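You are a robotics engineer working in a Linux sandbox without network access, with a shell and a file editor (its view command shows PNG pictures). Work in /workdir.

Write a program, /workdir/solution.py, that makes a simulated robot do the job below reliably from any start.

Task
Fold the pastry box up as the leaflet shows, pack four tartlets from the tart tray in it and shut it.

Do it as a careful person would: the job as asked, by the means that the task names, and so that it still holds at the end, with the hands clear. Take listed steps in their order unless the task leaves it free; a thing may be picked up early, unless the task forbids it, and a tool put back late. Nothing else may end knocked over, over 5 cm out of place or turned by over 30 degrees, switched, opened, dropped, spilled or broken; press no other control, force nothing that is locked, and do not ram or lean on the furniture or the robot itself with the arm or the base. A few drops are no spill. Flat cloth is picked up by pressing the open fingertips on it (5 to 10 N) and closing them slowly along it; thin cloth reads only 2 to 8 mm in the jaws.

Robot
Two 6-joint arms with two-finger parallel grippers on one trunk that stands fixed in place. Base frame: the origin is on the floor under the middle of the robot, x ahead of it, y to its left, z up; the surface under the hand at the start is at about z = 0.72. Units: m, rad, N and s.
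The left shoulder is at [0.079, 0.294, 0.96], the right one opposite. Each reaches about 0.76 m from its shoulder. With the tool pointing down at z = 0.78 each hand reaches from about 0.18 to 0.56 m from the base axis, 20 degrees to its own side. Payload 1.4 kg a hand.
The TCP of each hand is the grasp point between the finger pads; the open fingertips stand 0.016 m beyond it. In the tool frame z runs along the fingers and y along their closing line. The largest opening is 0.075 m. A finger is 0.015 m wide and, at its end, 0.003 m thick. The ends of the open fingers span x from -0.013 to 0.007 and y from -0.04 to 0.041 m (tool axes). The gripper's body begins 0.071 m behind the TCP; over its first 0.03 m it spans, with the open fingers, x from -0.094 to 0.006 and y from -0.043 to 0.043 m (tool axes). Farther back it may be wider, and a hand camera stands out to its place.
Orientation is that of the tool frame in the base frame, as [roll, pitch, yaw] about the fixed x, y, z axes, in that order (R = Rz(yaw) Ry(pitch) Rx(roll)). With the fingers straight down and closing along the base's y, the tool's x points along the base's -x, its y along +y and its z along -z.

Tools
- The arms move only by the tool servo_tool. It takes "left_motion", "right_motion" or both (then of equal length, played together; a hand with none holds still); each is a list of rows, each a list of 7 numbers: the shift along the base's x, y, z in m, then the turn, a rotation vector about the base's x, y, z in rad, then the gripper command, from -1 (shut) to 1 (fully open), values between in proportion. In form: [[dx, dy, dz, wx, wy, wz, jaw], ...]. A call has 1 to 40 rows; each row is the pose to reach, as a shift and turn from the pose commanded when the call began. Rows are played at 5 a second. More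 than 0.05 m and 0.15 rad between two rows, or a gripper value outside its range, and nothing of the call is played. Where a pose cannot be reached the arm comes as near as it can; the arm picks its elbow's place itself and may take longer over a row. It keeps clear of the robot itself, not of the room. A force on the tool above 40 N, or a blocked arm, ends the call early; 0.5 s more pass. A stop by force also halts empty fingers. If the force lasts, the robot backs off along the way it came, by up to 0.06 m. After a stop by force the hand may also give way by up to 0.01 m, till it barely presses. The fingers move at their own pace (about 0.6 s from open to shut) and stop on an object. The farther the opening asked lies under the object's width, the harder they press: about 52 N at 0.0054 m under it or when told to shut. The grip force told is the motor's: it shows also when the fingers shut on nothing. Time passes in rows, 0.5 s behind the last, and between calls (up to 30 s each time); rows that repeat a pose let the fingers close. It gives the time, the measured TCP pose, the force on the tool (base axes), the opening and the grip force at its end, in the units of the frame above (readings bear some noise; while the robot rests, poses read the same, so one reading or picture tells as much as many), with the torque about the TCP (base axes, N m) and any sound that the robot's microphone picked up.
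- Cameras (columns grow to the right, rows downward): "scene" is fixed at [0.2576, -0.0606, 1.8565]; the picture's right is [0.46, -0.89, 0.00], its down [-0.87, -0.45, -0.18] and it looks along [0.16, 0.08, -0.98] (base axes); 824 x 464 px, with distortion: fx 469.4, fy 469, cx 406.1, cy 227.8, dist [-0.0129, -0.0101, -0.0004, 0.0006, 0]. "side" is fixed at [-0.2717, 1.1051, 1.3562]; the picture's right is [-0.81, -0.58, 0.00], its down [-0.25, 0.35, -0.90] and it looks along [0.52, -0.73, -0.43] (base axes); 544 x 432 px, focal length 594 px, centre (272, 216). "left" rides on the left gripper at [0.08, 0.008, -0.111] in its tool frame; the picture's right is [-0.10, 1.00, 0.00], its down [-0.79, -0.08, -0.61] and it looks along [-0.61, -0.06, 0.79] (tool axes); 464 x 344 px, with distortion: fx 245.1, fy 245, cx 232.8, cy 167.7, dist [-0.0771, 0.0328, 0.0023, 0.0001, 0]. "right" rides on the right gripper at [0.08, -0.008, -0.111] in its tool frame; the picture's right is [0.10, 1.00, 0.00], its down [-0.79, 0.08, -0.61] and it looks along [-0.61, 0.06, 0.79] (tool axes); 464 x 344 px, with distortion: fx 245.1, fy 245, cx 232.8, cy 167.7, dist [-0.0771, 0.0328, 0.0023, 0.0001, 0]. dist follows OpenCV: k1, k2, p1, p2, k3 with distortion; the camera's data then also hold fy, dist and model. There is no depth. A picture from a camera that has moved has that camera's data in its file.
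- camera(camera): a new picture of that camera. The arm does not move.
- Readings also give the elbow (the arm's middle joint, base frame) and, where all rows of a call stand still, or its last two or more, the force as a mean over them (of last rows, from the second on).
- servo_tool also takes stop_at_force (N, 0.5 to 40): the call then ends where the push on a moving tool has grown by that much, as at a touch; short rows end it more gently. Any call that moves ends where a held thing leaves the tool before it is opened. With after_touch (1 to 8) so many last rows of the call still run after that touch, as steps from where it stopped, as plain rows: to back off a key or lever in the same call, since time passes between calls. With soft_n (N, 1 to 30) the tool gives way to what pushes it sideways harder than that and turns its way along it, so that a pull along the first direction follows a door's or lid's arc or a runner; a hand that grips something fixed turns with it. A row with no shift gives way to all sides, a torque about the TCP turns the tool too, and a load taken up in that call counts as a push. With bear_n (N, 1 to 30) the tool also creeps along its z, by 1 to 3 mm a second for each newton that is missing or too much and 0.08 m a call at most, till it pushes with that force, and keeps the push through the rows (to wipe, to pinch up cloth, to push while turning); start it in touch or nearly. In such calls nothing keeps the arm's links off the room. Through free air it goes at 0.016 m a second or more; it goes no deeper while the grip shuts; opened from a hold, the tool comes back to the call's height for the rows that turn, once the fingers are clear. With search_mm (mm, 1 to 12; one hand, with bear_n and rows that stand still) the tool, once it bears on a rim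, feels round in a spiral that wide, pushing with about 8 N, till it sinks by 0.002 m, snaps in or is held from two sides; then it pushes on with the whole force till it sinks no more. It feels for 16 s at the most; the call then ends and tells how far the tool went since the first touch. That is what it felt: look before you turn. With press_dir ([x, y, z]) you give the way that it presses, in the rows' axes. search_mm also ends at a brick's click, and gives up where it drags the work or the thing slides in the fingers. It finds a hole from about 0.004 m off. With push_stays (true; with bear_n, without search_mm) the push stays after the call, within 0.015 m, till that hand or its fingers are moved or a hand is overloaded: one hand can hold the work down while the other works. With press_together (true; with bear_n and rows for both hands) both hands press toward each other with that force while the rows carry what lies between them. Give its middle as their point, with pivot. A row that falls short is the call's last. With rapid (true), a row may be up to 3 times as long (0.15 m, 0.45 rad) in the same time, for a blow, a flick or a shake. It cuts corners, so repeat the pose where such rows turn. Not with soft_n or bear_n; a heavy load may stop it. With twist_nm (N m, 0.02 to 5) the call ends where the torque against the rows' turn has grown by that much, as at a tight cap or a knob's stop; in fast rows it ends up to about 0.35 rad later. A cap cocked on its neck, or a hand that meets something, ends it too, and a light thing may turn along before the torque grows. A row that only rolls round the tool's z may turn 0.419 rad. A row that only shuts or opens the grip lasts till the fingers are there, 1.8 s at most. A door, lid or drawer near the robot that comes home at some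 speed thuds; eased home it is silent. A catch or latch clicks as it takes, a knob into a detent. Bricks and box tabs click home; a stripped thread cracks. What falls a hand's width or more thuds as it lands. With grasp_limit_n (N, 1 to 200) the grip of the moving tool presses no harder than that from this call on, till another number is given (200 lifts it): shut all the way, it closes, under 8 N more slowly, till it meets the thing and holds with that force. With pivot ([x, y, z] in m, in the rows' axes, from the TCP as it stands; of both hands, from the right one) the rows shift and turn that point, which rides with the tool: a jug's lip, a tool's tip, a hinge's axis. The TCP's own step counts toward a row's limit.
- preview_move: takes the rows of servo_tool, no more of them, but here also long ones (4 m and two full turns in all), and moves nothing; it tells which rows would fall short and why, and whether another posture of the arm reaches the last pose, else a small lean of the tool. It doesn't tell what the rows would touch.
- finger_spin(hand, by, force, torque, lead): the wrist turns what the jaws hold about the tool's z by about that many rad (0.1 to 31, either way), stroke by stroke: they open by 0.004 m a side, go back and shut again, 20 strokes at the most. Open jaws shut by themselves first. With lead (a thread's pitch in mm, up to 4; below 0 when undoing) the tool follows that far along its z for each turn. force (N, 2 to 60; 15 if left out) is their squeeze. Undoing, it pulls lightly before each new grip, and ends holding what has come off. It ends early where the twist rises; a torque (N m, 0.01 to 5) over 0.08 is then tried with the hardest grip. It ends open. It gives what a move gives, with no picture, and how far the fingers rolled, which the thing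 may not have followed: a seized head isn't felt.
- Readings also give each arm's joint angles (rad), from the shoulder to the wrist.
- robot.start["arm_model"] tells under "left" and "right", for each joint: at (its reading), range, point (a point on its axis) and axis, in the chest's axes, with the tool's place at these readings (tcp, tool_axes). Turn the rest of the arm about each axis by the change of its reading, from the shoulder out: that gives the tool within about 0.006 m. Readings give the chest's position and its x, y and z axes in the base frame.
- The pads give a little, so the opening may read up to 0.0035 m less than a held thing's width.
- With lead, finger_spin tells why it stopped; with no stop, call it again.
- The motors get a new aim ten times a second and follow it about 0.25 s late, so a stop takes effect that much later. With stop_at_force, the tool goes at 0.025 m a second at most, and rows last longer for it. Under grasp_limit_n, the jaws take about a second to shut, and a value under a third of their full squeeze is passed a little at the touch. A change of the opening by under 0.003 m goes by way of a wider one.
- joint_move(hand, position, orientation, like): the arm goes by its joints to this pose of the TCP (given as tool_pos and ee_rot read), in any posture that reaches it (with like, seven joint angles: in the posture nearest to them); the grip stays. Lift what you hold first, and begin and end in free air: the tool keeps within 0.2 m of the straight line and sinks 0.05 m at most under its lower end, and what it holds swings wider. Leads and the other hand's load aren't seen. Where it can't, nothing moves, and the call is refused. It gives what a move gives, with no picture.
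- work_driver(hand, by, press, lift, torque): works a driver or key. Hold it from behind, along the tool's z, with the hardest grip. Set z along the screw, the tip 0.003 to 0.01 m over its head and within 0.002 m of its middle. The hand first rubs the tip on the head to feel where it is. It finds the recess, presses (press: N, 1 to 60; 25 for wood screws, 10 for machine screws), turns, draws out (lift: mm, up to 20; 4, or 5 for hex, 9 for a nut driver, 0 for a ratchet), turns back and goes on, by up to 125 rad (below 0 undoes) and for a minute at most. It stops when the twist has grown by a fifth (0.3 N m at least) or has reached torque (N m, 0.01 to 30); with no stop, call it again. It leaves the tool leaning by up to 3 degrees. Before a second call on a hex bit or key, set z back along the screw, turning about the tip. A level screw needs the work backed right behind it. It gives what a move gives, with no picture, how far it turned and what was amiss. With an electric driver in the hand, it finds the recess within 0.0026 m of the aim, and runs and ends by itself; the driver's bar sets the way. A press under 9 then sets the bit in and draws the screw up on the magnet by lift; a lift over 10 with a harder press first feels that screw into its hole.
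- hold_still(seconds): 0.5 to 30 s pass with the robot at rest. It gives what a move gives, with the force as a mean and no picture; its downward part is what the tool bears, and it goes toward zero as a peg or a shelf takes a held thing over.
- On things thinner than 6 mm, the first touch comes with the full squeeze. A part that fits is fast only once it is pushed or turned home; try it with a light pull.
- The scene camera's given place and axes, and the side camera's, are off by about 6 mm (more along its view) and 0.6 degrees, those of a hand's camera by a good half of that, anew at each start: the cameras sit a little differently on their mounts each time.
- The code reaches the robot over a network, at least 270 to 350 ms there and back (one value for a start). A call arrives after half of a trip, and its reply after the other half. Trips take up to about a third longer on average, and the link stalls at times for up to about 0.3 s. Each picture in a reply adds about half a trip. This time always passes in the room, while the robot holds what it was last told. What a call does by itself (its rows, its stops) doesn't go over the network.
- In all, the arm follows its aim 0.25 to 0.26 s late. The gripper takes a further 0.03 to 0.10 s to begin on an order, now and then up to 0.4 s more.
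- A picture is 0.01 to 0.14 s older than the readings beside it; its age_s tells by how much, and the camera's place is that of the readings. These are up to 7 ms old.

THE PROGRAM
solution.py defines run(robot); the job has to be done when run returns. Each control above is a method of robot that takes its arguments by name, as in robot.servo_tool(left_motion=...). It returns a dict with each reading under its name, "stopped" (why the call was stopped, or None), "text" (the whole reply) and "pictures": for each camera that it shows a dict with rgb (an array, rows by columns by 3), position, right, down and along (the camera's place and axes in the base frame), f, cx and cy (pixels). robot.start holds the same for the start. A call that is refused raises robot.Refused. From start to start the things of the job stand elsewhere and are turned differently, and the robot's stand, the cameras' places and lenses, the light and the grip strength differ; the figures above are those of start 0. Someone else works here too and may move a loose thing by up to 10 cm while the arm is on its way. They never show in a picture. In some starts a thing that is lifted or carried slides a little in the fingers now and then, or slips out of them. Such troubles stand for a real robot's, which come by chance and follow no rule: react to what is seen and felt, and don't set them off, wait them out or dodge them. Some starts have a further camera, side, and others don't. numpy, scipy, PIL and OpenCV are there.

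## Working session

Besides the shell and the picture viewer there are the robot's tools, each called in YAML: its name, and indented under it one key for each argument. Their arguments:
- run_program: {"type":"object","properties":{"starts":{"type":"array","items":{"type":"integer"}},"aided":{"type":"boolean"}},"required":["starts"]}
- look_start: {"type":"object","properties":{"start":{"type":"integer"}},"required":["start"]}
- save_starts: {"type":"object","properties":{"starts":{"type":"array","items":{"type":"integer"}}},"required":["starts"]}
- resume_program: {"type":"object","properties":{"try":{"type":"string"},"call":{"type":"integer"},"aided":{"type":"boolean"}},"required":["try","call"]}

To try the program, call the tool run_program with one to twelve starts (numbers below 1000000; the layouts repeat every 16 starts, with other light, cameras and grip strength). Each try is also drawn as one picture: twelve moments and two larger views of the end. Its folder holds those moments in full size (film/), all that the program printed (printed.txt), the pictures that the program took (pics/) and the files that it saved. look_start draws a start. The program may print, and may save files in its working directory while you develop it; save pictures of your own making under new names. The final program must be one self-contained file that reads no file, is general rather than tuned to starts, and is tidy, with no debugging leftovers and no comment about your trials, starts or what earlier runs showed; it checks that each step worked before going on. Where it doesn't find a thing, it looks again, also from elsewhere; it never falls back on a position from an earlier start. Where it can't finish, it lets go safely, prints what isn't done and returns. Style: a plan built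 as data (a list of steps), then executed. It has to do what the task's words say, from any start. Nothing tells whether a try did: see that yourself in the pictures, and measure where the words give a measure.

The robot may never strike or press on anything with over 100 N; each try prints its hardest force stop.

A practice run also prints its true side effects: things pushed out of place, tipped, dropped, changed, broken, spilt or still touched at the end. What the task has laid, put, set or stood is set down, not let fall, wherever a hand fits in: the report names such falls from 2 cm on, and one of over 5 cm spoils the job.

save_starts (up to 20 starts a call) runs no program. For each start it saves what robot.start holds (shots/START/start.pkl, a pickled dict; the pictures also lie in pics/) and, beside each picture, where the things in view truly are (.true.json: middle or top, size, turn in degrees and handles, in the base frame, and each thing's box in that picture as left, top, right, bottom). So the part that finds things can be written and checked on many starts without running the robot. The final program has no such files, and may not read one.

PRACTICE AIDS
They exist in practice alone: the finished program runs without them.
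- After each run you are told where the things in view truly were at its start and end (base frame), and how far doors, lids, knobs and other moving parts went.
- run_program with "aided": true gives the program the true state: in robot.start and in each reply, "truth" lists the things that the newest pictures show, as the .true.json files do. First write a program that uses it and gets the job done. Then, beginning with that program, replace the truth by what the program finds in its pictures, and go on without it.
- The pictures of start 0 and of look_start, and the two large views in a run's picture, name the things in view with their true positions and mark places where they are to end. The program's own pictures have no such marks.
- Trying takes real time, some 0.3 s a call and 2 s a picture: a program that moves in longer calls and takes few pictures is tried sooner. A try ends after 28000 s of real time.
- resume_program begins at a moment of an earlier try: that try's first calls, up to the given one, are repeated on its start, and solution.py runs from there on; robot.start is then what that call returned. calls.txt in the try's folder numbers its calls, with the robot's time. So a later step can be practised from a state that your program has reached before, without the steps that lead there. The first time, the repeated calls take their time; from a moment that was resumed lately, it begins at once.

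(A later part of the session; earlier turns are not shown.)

```bash
cd /workdir && ls && wc -l core.py steps.py dev.py solution.py && cat solution.py && cat core.py
```

```text
__pycache__
col.npy
core.py
dev.py
dv.py
ed.py
fits.py
lib.py
lid.sh
m0.err
m0.txt
m13.err
m13.txt
mk.py
mock.py
mont.py
old
p1.py
p2.py
p3.py
pics
runs
scan.py
seg.sh
sg.sh
shots
show.py
sol_keep.py
solution.py
start0
steps.py
t10.py
t11.py
t12.py
t13.py
t14.py
t15.py
t16.py
t17.py
t18.py
t19.py
t2.py
t20.py
t21.py
t3.py
t4.py
t5.py
t6.py
t7.py
t8.py
t9.py
t_cal.py
t_col.py
t_ekf.py
t_stiff.py
t_tip.py
tl.sh
trip.py
v
vis.py
  679 core.py
 1118 steps.py
  163 dev.py
    4 solution.py
 1964 total
import sys; sys.path.insert(0,'/workdir')
import dev
from steps import *
dev.SHOW[0]=('  !! XX','Could','The ')
import copy
import itertools
from collections import namedtuple

import cv2
import numpy as np
from scipy.spatial.transform import Rotation

# Lengths are in mm and angles in degrees, except in the joint model and in the robot's calls.
TABLE = 720.0
CARD = 3.0
HANDS = ("left", "right")


class Failed(Exception):
    """A try at a step went wrong."""


# ------------------------------------------------------------------ poses (4 x 4 matrices)

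def shift(x=0.0, y=0.0, z=0.0):
    T = np.eye(4)
    T[:3, 3] = x, y, z
    return T


def turn(x=0.0, y=0.0, z=0.0):
    """The turn by a rotation vector."""
    T = np.eye(4)
    T[:3, :3] = cv2.Rodrigues(np.radians([x, y, z]).astype(float))[0]
    return T


def inverse(T):
    return np.linalg.inv(T)


def apply(T, points):
    return np.asarray(points, float) @ T[:3, :3].T + T[:3, 3]


def turn_between(A, B):
    """The rotation vector that takes A's axes to B's."""
    return np.degrees(Rotation.from_matrix(B[:3, :3] @ A[:3, :3].T).as_rotvec())


def between(A, B, part):
    T = turn(*part * turn_between(A, B)) @ A
    T[:3, 3] = A[:3, 3] + part * (B[:3, 3] - A[:3, 3])
    return T


def standing(x, y, yaw):
    """The pose of a thing on the bench."""
    return shift(x, y, TABLE) @ turn(z=yaw)


def about(point, x=0.0, y=0.0, z=0.0):
    return shift(*point) @ turn(x, y, z) @ shift(*-np.array(point))


def unit(v):
    return v / (np.linalg.norm(v, axis=-1, keepdims=True) + 1e-12)


def sin(a):
    return np.sin(np.radians(a))


def cos(a):
    return np.cos(np.radians(a))


# ------------------------------------------------------------------ the arms

JOINT_LOW = np.degrees([-2.583, -1.536, 0.035, -1.536, 0.035, -2.059])
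JOINT_HIGH = np.degrees([3.019, 2.059, 3.054, 1.536, 3.107, 2.059])
STIFFNESS = np.array([80, 80, 80, 10, 10, 10.0])  # N m / rad
FLANGE = np.array([44.0, 0.0, 166.3])
UPPER_ARM, FOREARM, WRIST = 264.0, 252.2, 74.0


def shoulder(hand):
    return np.array([60.0, 300.0 if hand == "left" else -300.0, 960.0])


def joints(hand, T):
    """The joint angles for a tool pose, and how far the arm is stretched."""
    w = apply(T, -FLANGE) - shoulder(hand)
    azimuth = np.degrees(np.arctan2(w[1], w[0]))
    Q = turn(z=-azimuth) @ T
    out = np.degrees(np.arctan2(Q[0, 2], -Q[2, 2]))
    side = np.degrees(np.arcsin(np.clip(Q[1, 2], -1, 1)))
    r, v = np.hypot(w[0], w[1]) - 20 - WRIST * sin(out), w[2] + WRIST * cos(out)
    stretch = np.hypot(r, v)
    bend = np.degrees(np.arccos(np.clip(
        (stretch ** 2 - UPPER_ARM ** 2 - FOREARM ** 2) / (2 * UPPER_ARM * FOREARM), -1, 1)))
    lift = np.degrees(np.arctan2(r, v) - np.arctan2(FOREARM * sin(bend), UPPER_ARM + FOREARM * cos(bend)))
    elbow = bend + 13.76
    M = (turn(y=-out) @ turn(x=side) @ turn(y=180)).T[:3, :3] @ Q[:3, :3]
    roll = np.degrees(np.arctan2(M[1, 0], M[0, 0]))
    return np.array([azimuth, lift, elbow, 180 - lift - elbow - out, 90 + side, roll]), stretch


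def links(hand, q):
    """The frames of the upper arm, forearm, wrist, hand and tool."""
    upper = shift(*shoulder(hand)) @ turn(z=q[0]) @ shift(20) @ turn(y=q[1])
    fore = upper @ shift(z=UPPER_ARM) @ turn(y=q[2] - 90)
    wrist = fore @ shift(245, 0, 60) @ turn(y=q[3] - 90)
    palm = wrist @ shift(z=-WRIST) @ turn(x=q[4] - 90)
    return upper, fore, wrist, palm, palm @ turn(y=180) @ turn(z=q[5]) @ shift(*FLANGE)


def margin(hand, T):
    """How far a pose lies within the arm's range: below 0 it is out of reach."""
    q, stretch = joints(hand, T)
    return min((q - JOINT_LOW).min() - 2, (JOINT_HIGH - q).min() - 2, (498 - stretch) / 2)


LIMBS = [  # link, two points on it, the radius at each
    (1, (30, 0, 50), (225, 0, 62), 45, 30),
    (2, (-7, 0, 4), (69, 0, -72), 48, 35),
    (4, (-44, 0, -130), (-44, 0, -175), 32, 32),
    (4, (-15, 0, -101), (90, 0, -126), 8, 14),
    (4, (-86, -52, -76), (-86, 52, -76), 10, 10),
    (4, (-5, -50, -85), (-5, 50, -85), 8, 8),
    (4, (-5, -22, -10), (-40, -42, -55), 8, 8),
    (4, (-5, 22, -10), (-40, 42, -55), 8, 8),
]
RADII = np.concatenate([np.linspace(*limb[3:], 5) for limb in LIMBS])


def hull(hand, T):
    """The middles of balls that fill the forearm and the hand."""
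    frames = [*links(hand, joints(hand, T)[0])[:4], T]
    return np.concatenate([apply(frames[link], np.linspace(a, b, 5)) for link, a, b, _, _ in LIMBS])


def trunk_gap(balls):
    return (np.linalg.norm(np.maximum(balls[:, ::2] - [164, 876], 0), axis=1) - RADII).min()


def arm_gap(balls, others):
    return (np.linalg.norm(balls[:, None] - others, axis=2) - RADII[:, None] - RADII).min()


def pushing(hand, T, force, point):
    """The pose to command so that the soft arm, standing at T, exerts a force at a point of the tool."""
    q = joints(hand, T)[0]
    tips = [apply(links(hand, q + dq)[-1], point) for dq in np.r_[[np.zeros(6)], 0.01 * np.eye(6)]]
    torque = (tips[1:] - tips[0]) / np.radians(0.01) / 1000 @ force
    return links(hand, q + np.degrees(torque / STIFFNESS))[-1] @ inverse(links(hand, q)[-1]) @ T


def loads(hand, q):
    """The weight's torque on the shoulder, elbow and two wrist joints, each near 1 at its largest."""
    upper, fore, wrist, palm, tool = links(hand, q)
    mass = apply(tool, [-40, 0, -110])

    def lever(frame, axis, point):
        return np.cross(point - frame[:3, 3], [0, 0, -1]) @ frame[:3, axis]
    return np.array([(0.5 * lever(upper, 1, fore[:3, 3]) + 0.5 * lever(upper, 1, mass)) / 300,
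                     (0.5 * lever(fore, 1, wrist[:3, 3]) + 0.5 * lever(fore, 1, mass)) / 250,
                     lever(wrist, 1, mass) / 100, lever(palm, 0, mass) / 50])


# ------------------------------------------------------------------ the blank
# Box frame: the origin is under the middle of the bottom, y points to the lid and z up.

def mirrored(outline):
    return [(-x, y) for x, y in outline][::-1]


def symmetric(half):
    return half + mirrored(half)


SIDE = [(81.5, -83), (118.5, -83), (118.5, 83), (81.5, 83)]
FRONT_EAR = [(84.5, -83), (84.5, -130), (106, -130), (117.5, -110), (117.5, -83)]
BACK_EAR = [(84.5, 83), (117.5, 83), (117.5, 107), (106, 127), (84.5, 127)]
WING = [(76.5, 128), (88, 135), (105, 160), (105, 268), (76.5, 279)]
PANELS = {  # name: parent, a point of the crease, its axis, outline
    "base": (None, None, None, symmetric([(81.5, -86.5), (81.5, 86.5)])),
    "RS": ("base", (81.5, 0), (0, -1), SIDE),
    "LS": ("base", (-81.5, 0), (0, 1), mirrored(SIDE)),
    "RFE": ("RS", (0, -83), (-1, 0), FRONT_EAR),
    "LFE": ("LS", (0, -83), (-1, 0), mirrored(FRONT_EAR)),
    "RBE": ("RS", (0, 83), (1, 0), BACK_EAR),
    "LBE": ("LS", (0, 83), (1, 0), mirrored(BACK_EAR)),
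    "FW": ("base", (0, -86.5), (-1, 0), symmetric([(82, -123.5), (82, -86.5)])),
    "WT": ("FW", (0, -123.5), (-1, 0), symmetric([(78, -130.5), (78, -123.5)])),
    "IW": ("WT", (0, -130.5), (-1, 0), symmetric([(77, -166), (78, -130.5)])),
    "BW": ("base", (0, 86.5), (1, 0), symmetric([(81, 86.5), (81, 123.5)])),
    "LID": ("BW", (0, 123.5), (1, 0), symmetric([(76.5, 123.5), (76.5, 286)])),
    "RW": ("LID", (76.5, 0), (0, -1), WING),
    "LW": ("LID", (-76.5, 0), (0, 1), mirrored(WING)),
    "TUCK": ("LID", (0, 286), (1, 0), symmetric([(72, 286), (60, 315)])),
}
NAMES = list(PANELS)
CREASES = NAMES[1:]
OUTLINES = [np.array(PANELS[name][3], float) for name in NAMES]


def panel_frames(angles):
    """For each panel, the pose that takes its points from the flat blank to the folded one."""
    frames = [np.eye(4)]
    for name, angle in zip(CREASES, angles):
        parent, point, axis, _ = PANELS[name]
        frames.append(frames[NAMES.index(parent)] @ shift(*point, CARD / 2) @ turn(*angle * np.array(axis))
                      @ shift(-point[0], -point[1], -CARD / 2))
    return np.array(frames)


def on_panels(frames, panel, points):
    return np.einsum("nij,nj->ni", frames[panel, :3, :3], points) + frames[panel, :3, 3]


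def rim_samples():
    rows = []
    for k, outline in enumerate(OUTLINES):
        for a, b in zip(outline, np.roll(outline, -1, 0)):
            count = max(1, int(np.linalg.norm(b - a) / 4))
            rows += [[k, *(a + (b - a) * (i + 0.5) / count), 0, *unit(b - a), 0] for i in range(count)]
    rows = np.array(rows)
    return rows[:, 0].astype(int), rows[:, 1:4], rows[:, 4:7]


RIM_PANEL, RIM_POINT, RIM_ALONG = rim_samples()
RIM_OUT = np.cross(RIM_ALONG, [0, 0, 1])
FACE_POINT = 0.7 * RIM_POINT + 0.3 * np.array([[*o.mean(0), 0] for o in OUTLINES])[RIM_PANEL]


def beyond(outline, points):
    """How far points lie outside a convex outline: below 0 they are within it."""
    out = unit(np.roll(outline, -1, 0) - outline)[:, ::-1] * [1, -1]
    return (points[..., :2] @ out.T - (outline * out).sum(1)).max(-1)


def card_gap(frames, points, names=NAMES):
    """About how far each point is from the nearest of some panels."""
    gaps = []
    for k in map(NAMES.index, names):
        local = apply(inverse(frames[k]), points)
        gaps.append(np.maximum(beyond(OUTLINES[k], local), abs(local[:, 2] - CARD / 2) - CARD / 2))
    return np.min(gaps, 0)


def first_hit(frames, eye, rays):
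    """The distance at which each ray meets the card, and the panel that it meets (-1: none)."""
    nearest, which = np.full(len(rays), np.inf), np.full(len(rays), -1)
    for k, outline in enumerate(OUTLINES):
        e, v = apply(inverse(frames[k]), eye), rays @ frames[k, :3, :3]
        sides = np.roll(outline, -1, 0) - outline
        for z in (0, CARD):
            s = (z - e[2]) / np.where(abs(v[:, 2]) < 1e-9, 1e-9, v[:, 2])
            q = (e[:2] + s[:, None] * v[:, :2])[:, None] - outline
            hit = (q[..., 1] * sides[:, 0] >= q[..., 0] * sides[:, 1]).all(1) & (s > 0) & (s < nearest)
            nearest[hit], which[hit] = s[hit], k
    return nearest, which


# ------------------------------------------------------------------ pictures

class View:
    """A picture with its camera's data, and the tool's read pose if a hand carries the camera."""

    def __init__(self, camera, picture, tool=None):
        self.camera, self.tool, self.rgb = camera, tool, picture["rgb"]
        self.size = np.array(self.rgb.shape[1::-1])
        self.focal = np.array([picture["f"], picture.get("fy", picture["f"])])
        self.centre = np.array([picture["cx"], picture["cy"]])
        self.dist = np.array(picture.get("dist", np.zeros(5)), float)
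        self.pose = shift(*1000 * np.array(picture["position"]))
        u, _, vt = np.linalg.svd(np.array([picture["right"], picture["down"], picture["along"]]).T)
        self.pose[:3, :3] = u @ vt
        self.smooth = cv2.GaussianBlur(self.rgb.astype(np.float32), (0, 0), 0.7)
        log = np.log(self.smooth + 4)
        self.red, self.yellow = log[..., 0] - log[..., 1], log[..., 1] - log[..., 2]

    def pixels(self, points):
        """Where points, given in the camera's axes, show in the picture."""
        x, y = np.moveaxis(points[..., :2] / np.maximum(points[..., 2:], 1), -1, 0)
        k1, k2, p1, p2, k3 = self.dist
        r = np.minimum(x * x + y * y, 2.0)
        g = 1 + k1 * r + k2 * r ** 2 + k3 * r ** 3
        return np.stack([x * g + 2 * p1 * x * y + p2 * (r + 2 * x * x),
                         y * g + 2 * p2 * x * y + p1 * (r + 2 * y * y)], -1) * self.focal + self.centre

    def shows(self, points, border=4):
        uv = self.pixels(points)
        return (uv > border).all(-1) & (uv < self.size - 1 - border).all(-1) & (points[..., 2] > 20)


def sample(image, uv):
    uv = uv.astype(np.float32)
    return cv2.remap(image, uv[..., 0], uv[..., 1], cv2.INTER_LINEAR, borderValue=0)


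def card_map(view, frames):
    """+1 on card, -1 on the background, 0 where a dark hand hides it; frames are in the camera's axes."""
    points = on_panels(frames, RIM_PANEL, FACE_POINT)
    u, v = view.pixels(points[view.shows(points)]).round().astype(int).T
    red, warm, green = view.red, view.red + view.yellow, view.smooth[..., 1]
    seed = (warm[v, u] > 0.25) & (red[v, u] > 0.04) & (green[v, u] > 20)
    if seed.sum() < 10:
        return np.zeros_like(red)
    red0, warm0, green0 = (np.median(m[v[seed], u[seed]]) for m in (red, warm, green))
    card = np.clip(np.minimum.reduce([(red - red0 + 0.09) / 0.05, (warm - warm0 + 0.24) / 0.12,
                                      (red0 + 0.25 - red) / 0.07]), -1, 1)
    dark = np.clip((0.72 * green0 - green) / (0.12 * green0), 0, 1)
    return np.where(card < 0, card * (1 - dark), card).astype(np.float32)


def silhouette(view, frames):
    """The card's outline against the background: panels, points on them, pixels and outward normals."""
    eye = np.array([inverse(F)[:3, 3] for F in frames])[RIM_PANEL]
    points = RIM_POINT.copy()
    points[:, 2] = np.where((((eye - points) * RIM_OUT).sum(1) > 0) == (eye[:, 2] > CARD / 2), 0, CARD)
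    X = on_panels(frames, RIM_PANEL, points)
    along, out = (on_panels(frames, RIM_PANEL, points + d) - X for d in (RIM_ALONG, RIM_OUT))
    side = unit(np.cross(X, along))
    side *= np.sign((side * out).sum(1))[:, None]
    uv = view.pixels(X)
    normal = unit(view.pixels(X + 0.1 * along) - uv)[:, ::-1] * [1, -1]
    normal *= np.sign(((view.pixels(X + 0.1 * side) - uv) * normal).sum(1))[:, None]
    keep = np.flatnonzero(view.shows(X))
    for gap in (1.5, 4):
        keep = keep[first_hit(frames, np.zeros(3), unit(X[keep]) + side[keep] * gap / view.focal[0])[1] < 0]
    return RIM_PANEL[keep], points[keep], uv[keep], normal[keep]


def find_edges(card, uv, normal, reach):
    """The step from card to background along each normal: its pixel, whether found, whether in view."""
    steps = np.arange(-reach - 4, reach + 4.1, 0.5)
    profile = sample(card, uv[:, None] + steps[:, None] * normal[:, None])
    total = np.c_[np.zeros(len(uv)), np.cumsum(profile, 1)]
    j = np.arange(8, len(steps) - 8)
    inner, outer = (total[:, j] - total[:, j - 8]) / 8, (total[:, j + 9] - total[:, j + 1]) / 8
    best = np.arange(len(uv)), (inner - outer - 0.3 * (steps[j] / reach) ** 2).argmax(1)
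    return (uv + steps[j][best[1]][:, None] * normal, (inner[best] > 0.3) & (outer[best] < -0.3),
            abs(profile).mean(1) > 0.6)


def coarse_shift(view, card, frames, reach=80):
    """The shift in the picture that best lays the model over the card map."""
    step = 4
    u, v = np.meshgrid(*(np.arange(-reach, n + reach, step) for n in view.size))
< truncated lines 418-448 >
...   grid, uv, shown = from_above(view, eye, 0, step)
    red, yellow, green = (sample(image, uv) for image in (view.red, view.yellow, view.smooth[..., 1].copy()))
    grey = shown & (red + yellow < np.percentile((red + yellow)[shown], 10) + 0.12)
    off = np.hypot((red - np.median(red[grey]) - 0.18) / 0.07, (yellow - np.median(yellow[grey]) - 0.29) / 0.15)
    card = np.clip(3 - 3 * off, -1, 1) * (shown & ((off < 1) | (green > 0.5 * np.percentile(green[grey], 75))))
    card, eye, rows = np.pad(card.astype(np.float32), half), eye[:3, 3] - [*near, TABLE], []
    for yaw in range(-90, 270, 4):
        inside = np.zeros((2 * half + 1,) * 2, np.float32)
        for frame, outline in zip(frames, OUTLINES):
            corners = apply(turn(z=yaw) @ frame, np.c_[outline, np.zeros(len(outline))])
            cast = eye[:2] + (corners - eye)[:, :2] * eye[2] / np.maximum(eye[2] - corners[:, 2:], 50)
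            cv2.fillConvexPoly(inside, np.round(cast[:, ::-1] / step + half).astype(np.int32), 1)
        score = cv2.matchTemplate(card, 2 * inside - cv2.dilate(inside, np.ones((11, 11))), cv2.TM_CCORR)
        _, most, _, (column, row) = cv2.minMaxLoc(score)
        rows.append([most, *grid[row, column], yaw])
    return np.array(rows)


def find_tartlets(view, eye, step=1.5):
    """The middles of the round red fillings that lie in a yellow crust."""
    grid, uv, shown = from_above(view, eye, 20, step)
    red = ((sample(view.red, uv) > 0.62) & shown).astype(np.uint8)
    crust = sample(view.yellow, uv) - np.median(view.yellow) > 0.3
    found = []
    for blob in cv2.findContours(cv2.morphologyEx(red, cv2.MORPH_CLOSE, np.ones((3, 3))), cv2.RETR_EXTERNAL, cv2.CHAIN_APPROX_NONE)[0]:
        (v, u), radius = cv2.minEnclosingCircle(blob)
        if 15 < radius * step < 28:
            middle = grid[0, 0] + step * np.array([u, v])
            off = np.linalg.norm(grid - middle, axis=2)
            if red[off < 8].mean() > 0.5 and red[off < radius * step].mean() > 0.5 and crust[abs(off - radius * step - 2) < 2].mean() > 0.12:
                found.append(middle)
    return found


# ------------------------------------------------------------------ what is known

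class Belief:
    """A Kalman filter over the errors of arms and cameras, the box's pose and its creases' angles."""

    PARTS = {  # name: mean, standard deviation
        **{hand + " joints": ([0] * 6, [2, 1.5, 2, 2.5, 2, 2.5]) for hand in HANDS},
        **{hand + " sag": ([0.9, 1.5, 0.5, 0.3], [0.8, 0.8, 0.6, 0.5]) for hand in HANDS},
        **{hand: ([0] * 6, [2.5] * 3 + [0.35] * 3) for hand in HANDS},
        "scene": ([0] * 6, [6, 6, 9] + [0.6] * 3),
        "play": ([0] * 6, [0.15, 0.1, 0.1, 0.2, 0.3, 0.3]),
        "box": ([0] * 3, [8, 8, 3]),
        **{name: ([0], [0.2]) for name in CREASES},
    }

    def __init__(self):
        ends = np.cumsum([len(mean) for mean, _ in self.PARTS.values()])
        self.at = {name: np.arange(end - len(part[0]), end) for (name, part), end in zip(self.PARTS.items(), ends)}
        self.x = np.concatenate([mean for mean, _ in self.PARTS.values()]).astype(float)
        self.cov = np.diag(np.concatenate([spread for _, spread in self.PARTS.values()]) ** 2)

    def __getitem__(self, name):
        return self.x[self.at[name]].squeeze()[()]

    def spread(self, name):
        return np.sqrt(np.diag(self.cov)[self.at[name]]).squeeze()[()]

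    def expect(self, name, value, spread):
        """Replace what is known of a part."""
        i = self.at[name]
        self.x[i], self.cov[i], self.cov[:, i] = value, 0, 0
        self.cov[i, i] = np.square(spread)

    def loosen(self, name, spread):
        self.cov[self.at[name], self.at[name]] += np.square(spread)

    def box(self):
        return standing(*self["box"])

    def panels(self):
        return self.box() @ panel_frames(self.x[-len(CREASES):])

    def true(self, hand, read):
        """Where a tool truly is that reads this pose."""
        q = joints(hand, read)[0]
        error = self[hand + " joints"] + self["play"] + np.r_[0, self[hand + " sag"] * loads(hand, q), 0]
        return links(hand, q + error)[-1] @ inverse(links(hand, q)[-1]) @ read

    def read(self, hand, true):
        """What a tool reads that truly is at this pose."""
        read = true
        for _ in range(4):
            read = read @ inverse(self.true(hand, read)) @ true
        return read

    def mount(self, view):
        """The camera's pose on its tool or, for a fixed one, in the room."""
        error = self[view.camera]
        pose = view.pose if view.tool is None else inverse(view.tool) @ view.pose
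        return pose @ shift(*error[:3]) @ turn(*error[3:])

    def eye(self, view):
        return self.mount(view) if view.tool is None else self.true(view.camera, view.tool) @ self.mount(view)

    def correct(self, prior, names, residuals, noise, scale):
        """One step of an iterated, robust update from the prior state; returns the covariance after it."""
        index = np.concatenate([self.at[name] for name in names])
        e, slopes = residuals(), []
        for i in index:
            self.x[i] += 0.01
            slopes.append((residuals() - e) / 0.01)
            self.x[i] -= 0.01
        J = np.array(slopes).T
        weighted = J.T / (1 + (e / scale) ** 2) ** 2 / noise ** 2
        gain = self.cov[:, index] @ np.linalg.inv(np.eye(len(index)) + weighted @ J @ self.cov[np.ix_(index, index)])
        self.x = prior - gain @ weighted @ (e - J @ (self.x - prior)[index])
        return self.cov - gain @ weighted @ J @ self.cov[index]

    def see_fingers(self, view, opening):
        """Learn from the fingertips in a hand's picture how its camera sits."""
        tips = np.array([[5, side * (opening / 2 + 2.4), 16] for side in (-1, 1)])

        def pixels():
            return view.pixels(apply(inverse(self.mount(view)), tips))
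        found = [find_fingertip(view, uv) for uv in pixels()]
        if any(uv is None for uv in found):
            return False
        prior = self.x.copy()
        for _ in range(2):
            cov = self.correct(prior, [view.camera], lambda: (pixels() - found).ravel(), 1.2, 15)
        self.cov = cov
        return True

    def see_box(self, view, wide=False):
        """Fit the card's outline to a picture. Returns the share of it that fits; a poor fit is dropped."""
        prior, names = self.x.copy(), [view.camera, "box"] + CREASES
        if view.tool is not None:
            names += [view.camera + " joints", view.camera + " sag", "play"]

        def frames():
            return inverse(self.eye(view)) @ self.panels()
        card, share = card_map(view, frames()), 0.0
        if wide:
            panel, points, uv, _ = silhouette(view, frames())
            aim = uv + coarse_shift(view, card, frames())
            for _ in range(2 if len(uv) else 0):
                self.correct(prior, names, lambda: (view.pixels(on_panels(frames(), panel, points)) - aim).ravel(), 30, 99)
        for reach in (30, 20, 20, 12, 8, 5, 3) if wide else (20, 12, 8, 5, 3):
            panel, points, uv, normal = silhouette(view, frames())
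            if len(uv) < 15:
                break
            edge, found, in_view = find_edges(card, uv, normal, reach)
            if found.sum() < 15:
                break

            def residuals():
                return ((view.pixels(on_panels(frames(), panel, points)) - edge) * normal).sum(1)[found]
            for _ in range(2):
                cov = self.correct(prior, names, residuals, max(2.0, 0.4 * reach), max(1.2, 0.3 * reach))
        else:
            share = (abs(residuals()) < 1.5).sum() / max((in_view | found).sum(), 25)
        if share < 0.5:
            self.x = prior
        else:
            self.cov = cov
            self.expect("play", *self.PARTS["play"])
            if view.tool is not None:
                self.loosen(view.camera + " joints", 0.06)
        return share

    def find_box(self, view):
        """Search a whole picture for the box, either way round. Returns the share that fits, and the new belief."""
        rows, fits = search_box(view, self.eye(view), panel_frames(self.x[-len(CREASES):]), self["box"][:2]), []
        best = rows[rows[:, 0].argmax()]
        for row in best, max(rows[cos(rows[:, 3] - best[3]) < 0], key=lambda row: row[0]):
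            belief = copy.deepcopy(self)
            belief.expect("box", row[1:], [12, 12, 4])
            fits.append((belief.see_box(view) * max(0, row[0]) / max(1, best[0]), belief))
        return max(fits, key=lambda fit: fit[0])


# ------------------------------------------------------------------ driving the robot

def finger(side, opening, x=0.0):
    """The end of a finger's inner face in the tool frame; side is the sign of its y."""
    return np.array([x, side * opening / 2, 16.0])


def finger_points(side, opening):
    """Points on a finger's faces in the tool frame, from its end up."""
    return np.array([(x, side * (opening / 2 + y), 16 - h) for h in np.arange(0, 70, 2.0)
                     for y in (0, 3 + 0.36 * h) for x in np.linspace(6, -9 - 0.75 * h, 4)])


def tool(at, heading, roll=0.0, pitch=0.0, point=finger(0, 0)):
    """The tool pose that puts one of its points at a place.

    The camera's side faces the heading; the top leans by roll to the tool's +y and by pitch to the camera's side.
    """
    return shift(*at) @ turn(z=heading) @ turn(x=roll) @ turn(y=pitch) @ turn(x=180) @ shift(*-point)


# A leg of a path ends at a pose, with an opening (None: as before) and a force exerted at a tool point.
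Leg = namedtuple("Leg", "pose jaw push point", defaults=(None, (0, 0, 0), (0, 0, 16)))


class Cell:
    """The robot and what is known of the room. Poses are true ones, in the box frame."""

    def __init__(self, robot):
        self.robot, self.reply, self.belief, self.clicks = robot, robot.start, Belief(), 0
        self.aim = {hand: self.reading(hand) for hand in HANDS}
        self.mounts = {hand: inverse(self.aim[hand]) @ View(hand, robot.start["pictures"][hand]).pose
                       for hand in HANDS if hand in robot.start["pictures"]}
        self.trim = {hand: np.zeros(6) for hand in HANDS}
        self.goal = {hand: None for hand in HANDS}
        self.jaw = {hand: min(75.0, self.opening(hand)) for hand in HANDS}

    def note(self, reply):
        self.reply = {**self.reply, **reply}
        self.clicks += "click" in reply["text"]

    def wait(self, seconds):
        self.note(self.robot.hold_still(seconds=seconds))

    def reading(self, hand):
        T = shift(*1000 * np.array(self.reply[hand + "_tool_pos"]))
        T[:3, :3] = Rotation.from_euler("xyz", self.reply[hand + "_ee_rot"]).as_matrix()
        return T

    def opening(self, hand):
        return 1000 * self.reply[hand + "_gripper_width"]

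    def force(self, hand):
        return np.array(self.reply[hand + "_contact_force"]) @ self.belief.box()[:3, :3]

    def pose(self, hand):
        return inverse(self.belief.box()) @ self.belief.true(hand, self.reading(hand))

    def command(self, hand, leg):
        box = self.belief.box()
        read = pushing(hand, self.belief.read(hand, box @ leg.pose), box[:3, :3] @ leg.push, leg.point)
        T = turn(*self.trim[hand][3:]) @ read
        T[:3, 3] = read[:3, 3] + self.trim[hand][:3]
        return T

    def move(self, speed=150, **paths):
        """Play the hands' paths together, leg by leg. Returns whether they ran to their ends."""
        options = {key: paths.pop(key) for key in list(paths) if key not in HANDS}
        rows = {hand: [] for hand in paths}
        last = {hand: (self.aim[hand], self.jaw[hand]) for hand in paths}
        for i in range(max(map(len, paths.values()))):
            ends = {}
            for hand, path in paths.items():
                leg = path[min(i, len(path) - 1)]
                leg = self.goal[hand] = Leg(*leg) if isinstance(leg, tuple) else Leg(leg)
                ends[hand] = self.command(hand, leg), last[hand][1] if leg.jaw is None else leg.jaw
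            count = 1 + int(max(max(np.linalg.norm((ends[h][0] - last[h][0])[:3, 3]) * 5 / speed,
                                    np.linalg.norm(turn_between(last[h][0], ends[h][0])) / min(8, 2 + speed / 12))
                                for h in paths))
            for hand in paths:
                (A, a), (B, b) = last[hand], ends[hand]
                rows[hand] += [(between(A, B, k / count), a + (b - a) * k / count) for k in range(1, count + 1)]
            last = ends
        for first in range(0, len(rows[hand]), 40):
            if not self.play({hand: rows[hand][first:first + 40] for hand in rows}, options):
                return False
        return True

    def play(self, rows, options):
        motions = {hand + "_motion": [[*map(float, (T - self.aim[hand])[:3, 3] / 1000),
                                       *map(float, np.radians(turn_between(self.aim[hand], T))),
                                       float(np.clip(jaw / 37.5 - 1, -1, 1))] for T, jaw in rows[hand]]
                   for hand in rows}
        self.note(self.robot.servo_tool(**motions, **options))
        done = not self.reply["stopped"] and "out of reach" not in self.reply["text"]
        if "out of reach" in self.reply["text"]: print("  !! reach", [l for l in self.reply["text"].split("\n") if "out of reach" in l][0][:260])  # DEV
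        for hand in rows:
            self.aim[hand], self.jaw[hand] = rows[hand][-1]
        for hand in () if done else HANDS if self.reply["stopped"] else rows:
            self.aim[hand], self.trim[hand] = self.reading(hand), np.zeros(6)
        return done

    def lag(self, hand):
        """How far the tool falls short of its goal: shift and turn in the room's axes."""
        want, has = self.belief.read(hand, self.belief.box() @ self.goal[hand].pose), self.reading(hand)
        return np.r_[(want - has)[:3, 3], turn_between(has, want)]

    def settle(self, *hands, within=1.2, limit=12):
        """Trim the commands of hands in free air till they are at their goals."""
        for _ in range(3):
            off = [h for h in hands if np.linalg.norm(self.lag(h)[:3]) > within or np.linalg.norm(self.lag(h)[3:]) > 1.5]
            if not off:
                return
            for hand in off:
                self.trim[hand] = np.clip(self.trim[hand] + self.lag(hand), -limit, limit)
            self.move(**{hand: [self.goal[hand]] for hand in off})

    def view(self, camera):
        """A new picture; it is taken again if the hand was still on its way."""
        for again in (True, False):
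            self.note(self.robot.camera(camera=camera))
            view = View(camera, self.reply["pictures"][camera])
            if camera in HANDS:
                view.tool = view.pose @ inverse(self.mounts[camera])
            if view.tool is None or not again or np.linalg.norm((view.tool - self.reading(camera))[:3, 3]) < 4:
                return view
            self.wait(0.5)
```

```bash
cd /workdir && sed -n 415,452p core.py
```

```text
    """A Kalman filter over the errors of arms and cameras, the box's pose and its creases' angles."""

    PARTS = {  # name: mean, standard deviation
        **{hand + " joints": ([0] * 6, [2, 1.5, 2, 2.5, 2, 2.5]) for hand in HANDS},
        **{hand + " sag": ([0.9, 1.5, 0.5, 0.3], [0.8, 0.8, 0.6, 0.5]) for hand in HANDS},
        **{hand: ([0] * 6, [2.5] * 3 + [0.35] * 3) for hand in HANDS},
        "scene": ([0] * 6, [6, 6, 9] + [0.6] * 3),
        "play": ([0] * 6, [0.15, 0.1, 0.1, 0.2, 0.3, 0.3]),
        "box": ([0] * 3, [8, 8, 3]),
        **{name: ([0], [0.2]) for name in CREASES},
    }

    def __init__(self):
        ends = np.cumsum([len(mean) for mean, _ in self.PARTS.values()])
        self.at = {name: np.arange(end - len(part[0]), end) for (name, part), end in zip(self.PARTS.items(), ends)}
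        self.x = np.concatenate([mean for mean, _ in self.PARTS.values()]).astype(float)
        self.cov = np.diag(np.concatenate([spread for _, spread in self.PARTS.values()]) ** 2)

    def __getitem__(self, name):
        return self.x[self.at[name]].squeeze()[()]

    def spread(self, name):
        return np.sqrt(np.diag(self.cov)[self.at[name]]).squeeze()[()]

    def expect(self, name, value, spread):
        """Replace what is known of a part."""
        i = self.at[name]
        self.x[i], self.cov[i], self.cov[:, i] = value, 0, 0
        self.cov[i, i] = np.square(spread)

    def loosen(self, name, spread):
        self.cov[self.at[name], self.at[name]] += np.square(spread)

    def box(self):
        return standing(*self["box"])

    def panels(self):
        return self.box() @ panel_frames(self.x[-len(CREASES):])
```

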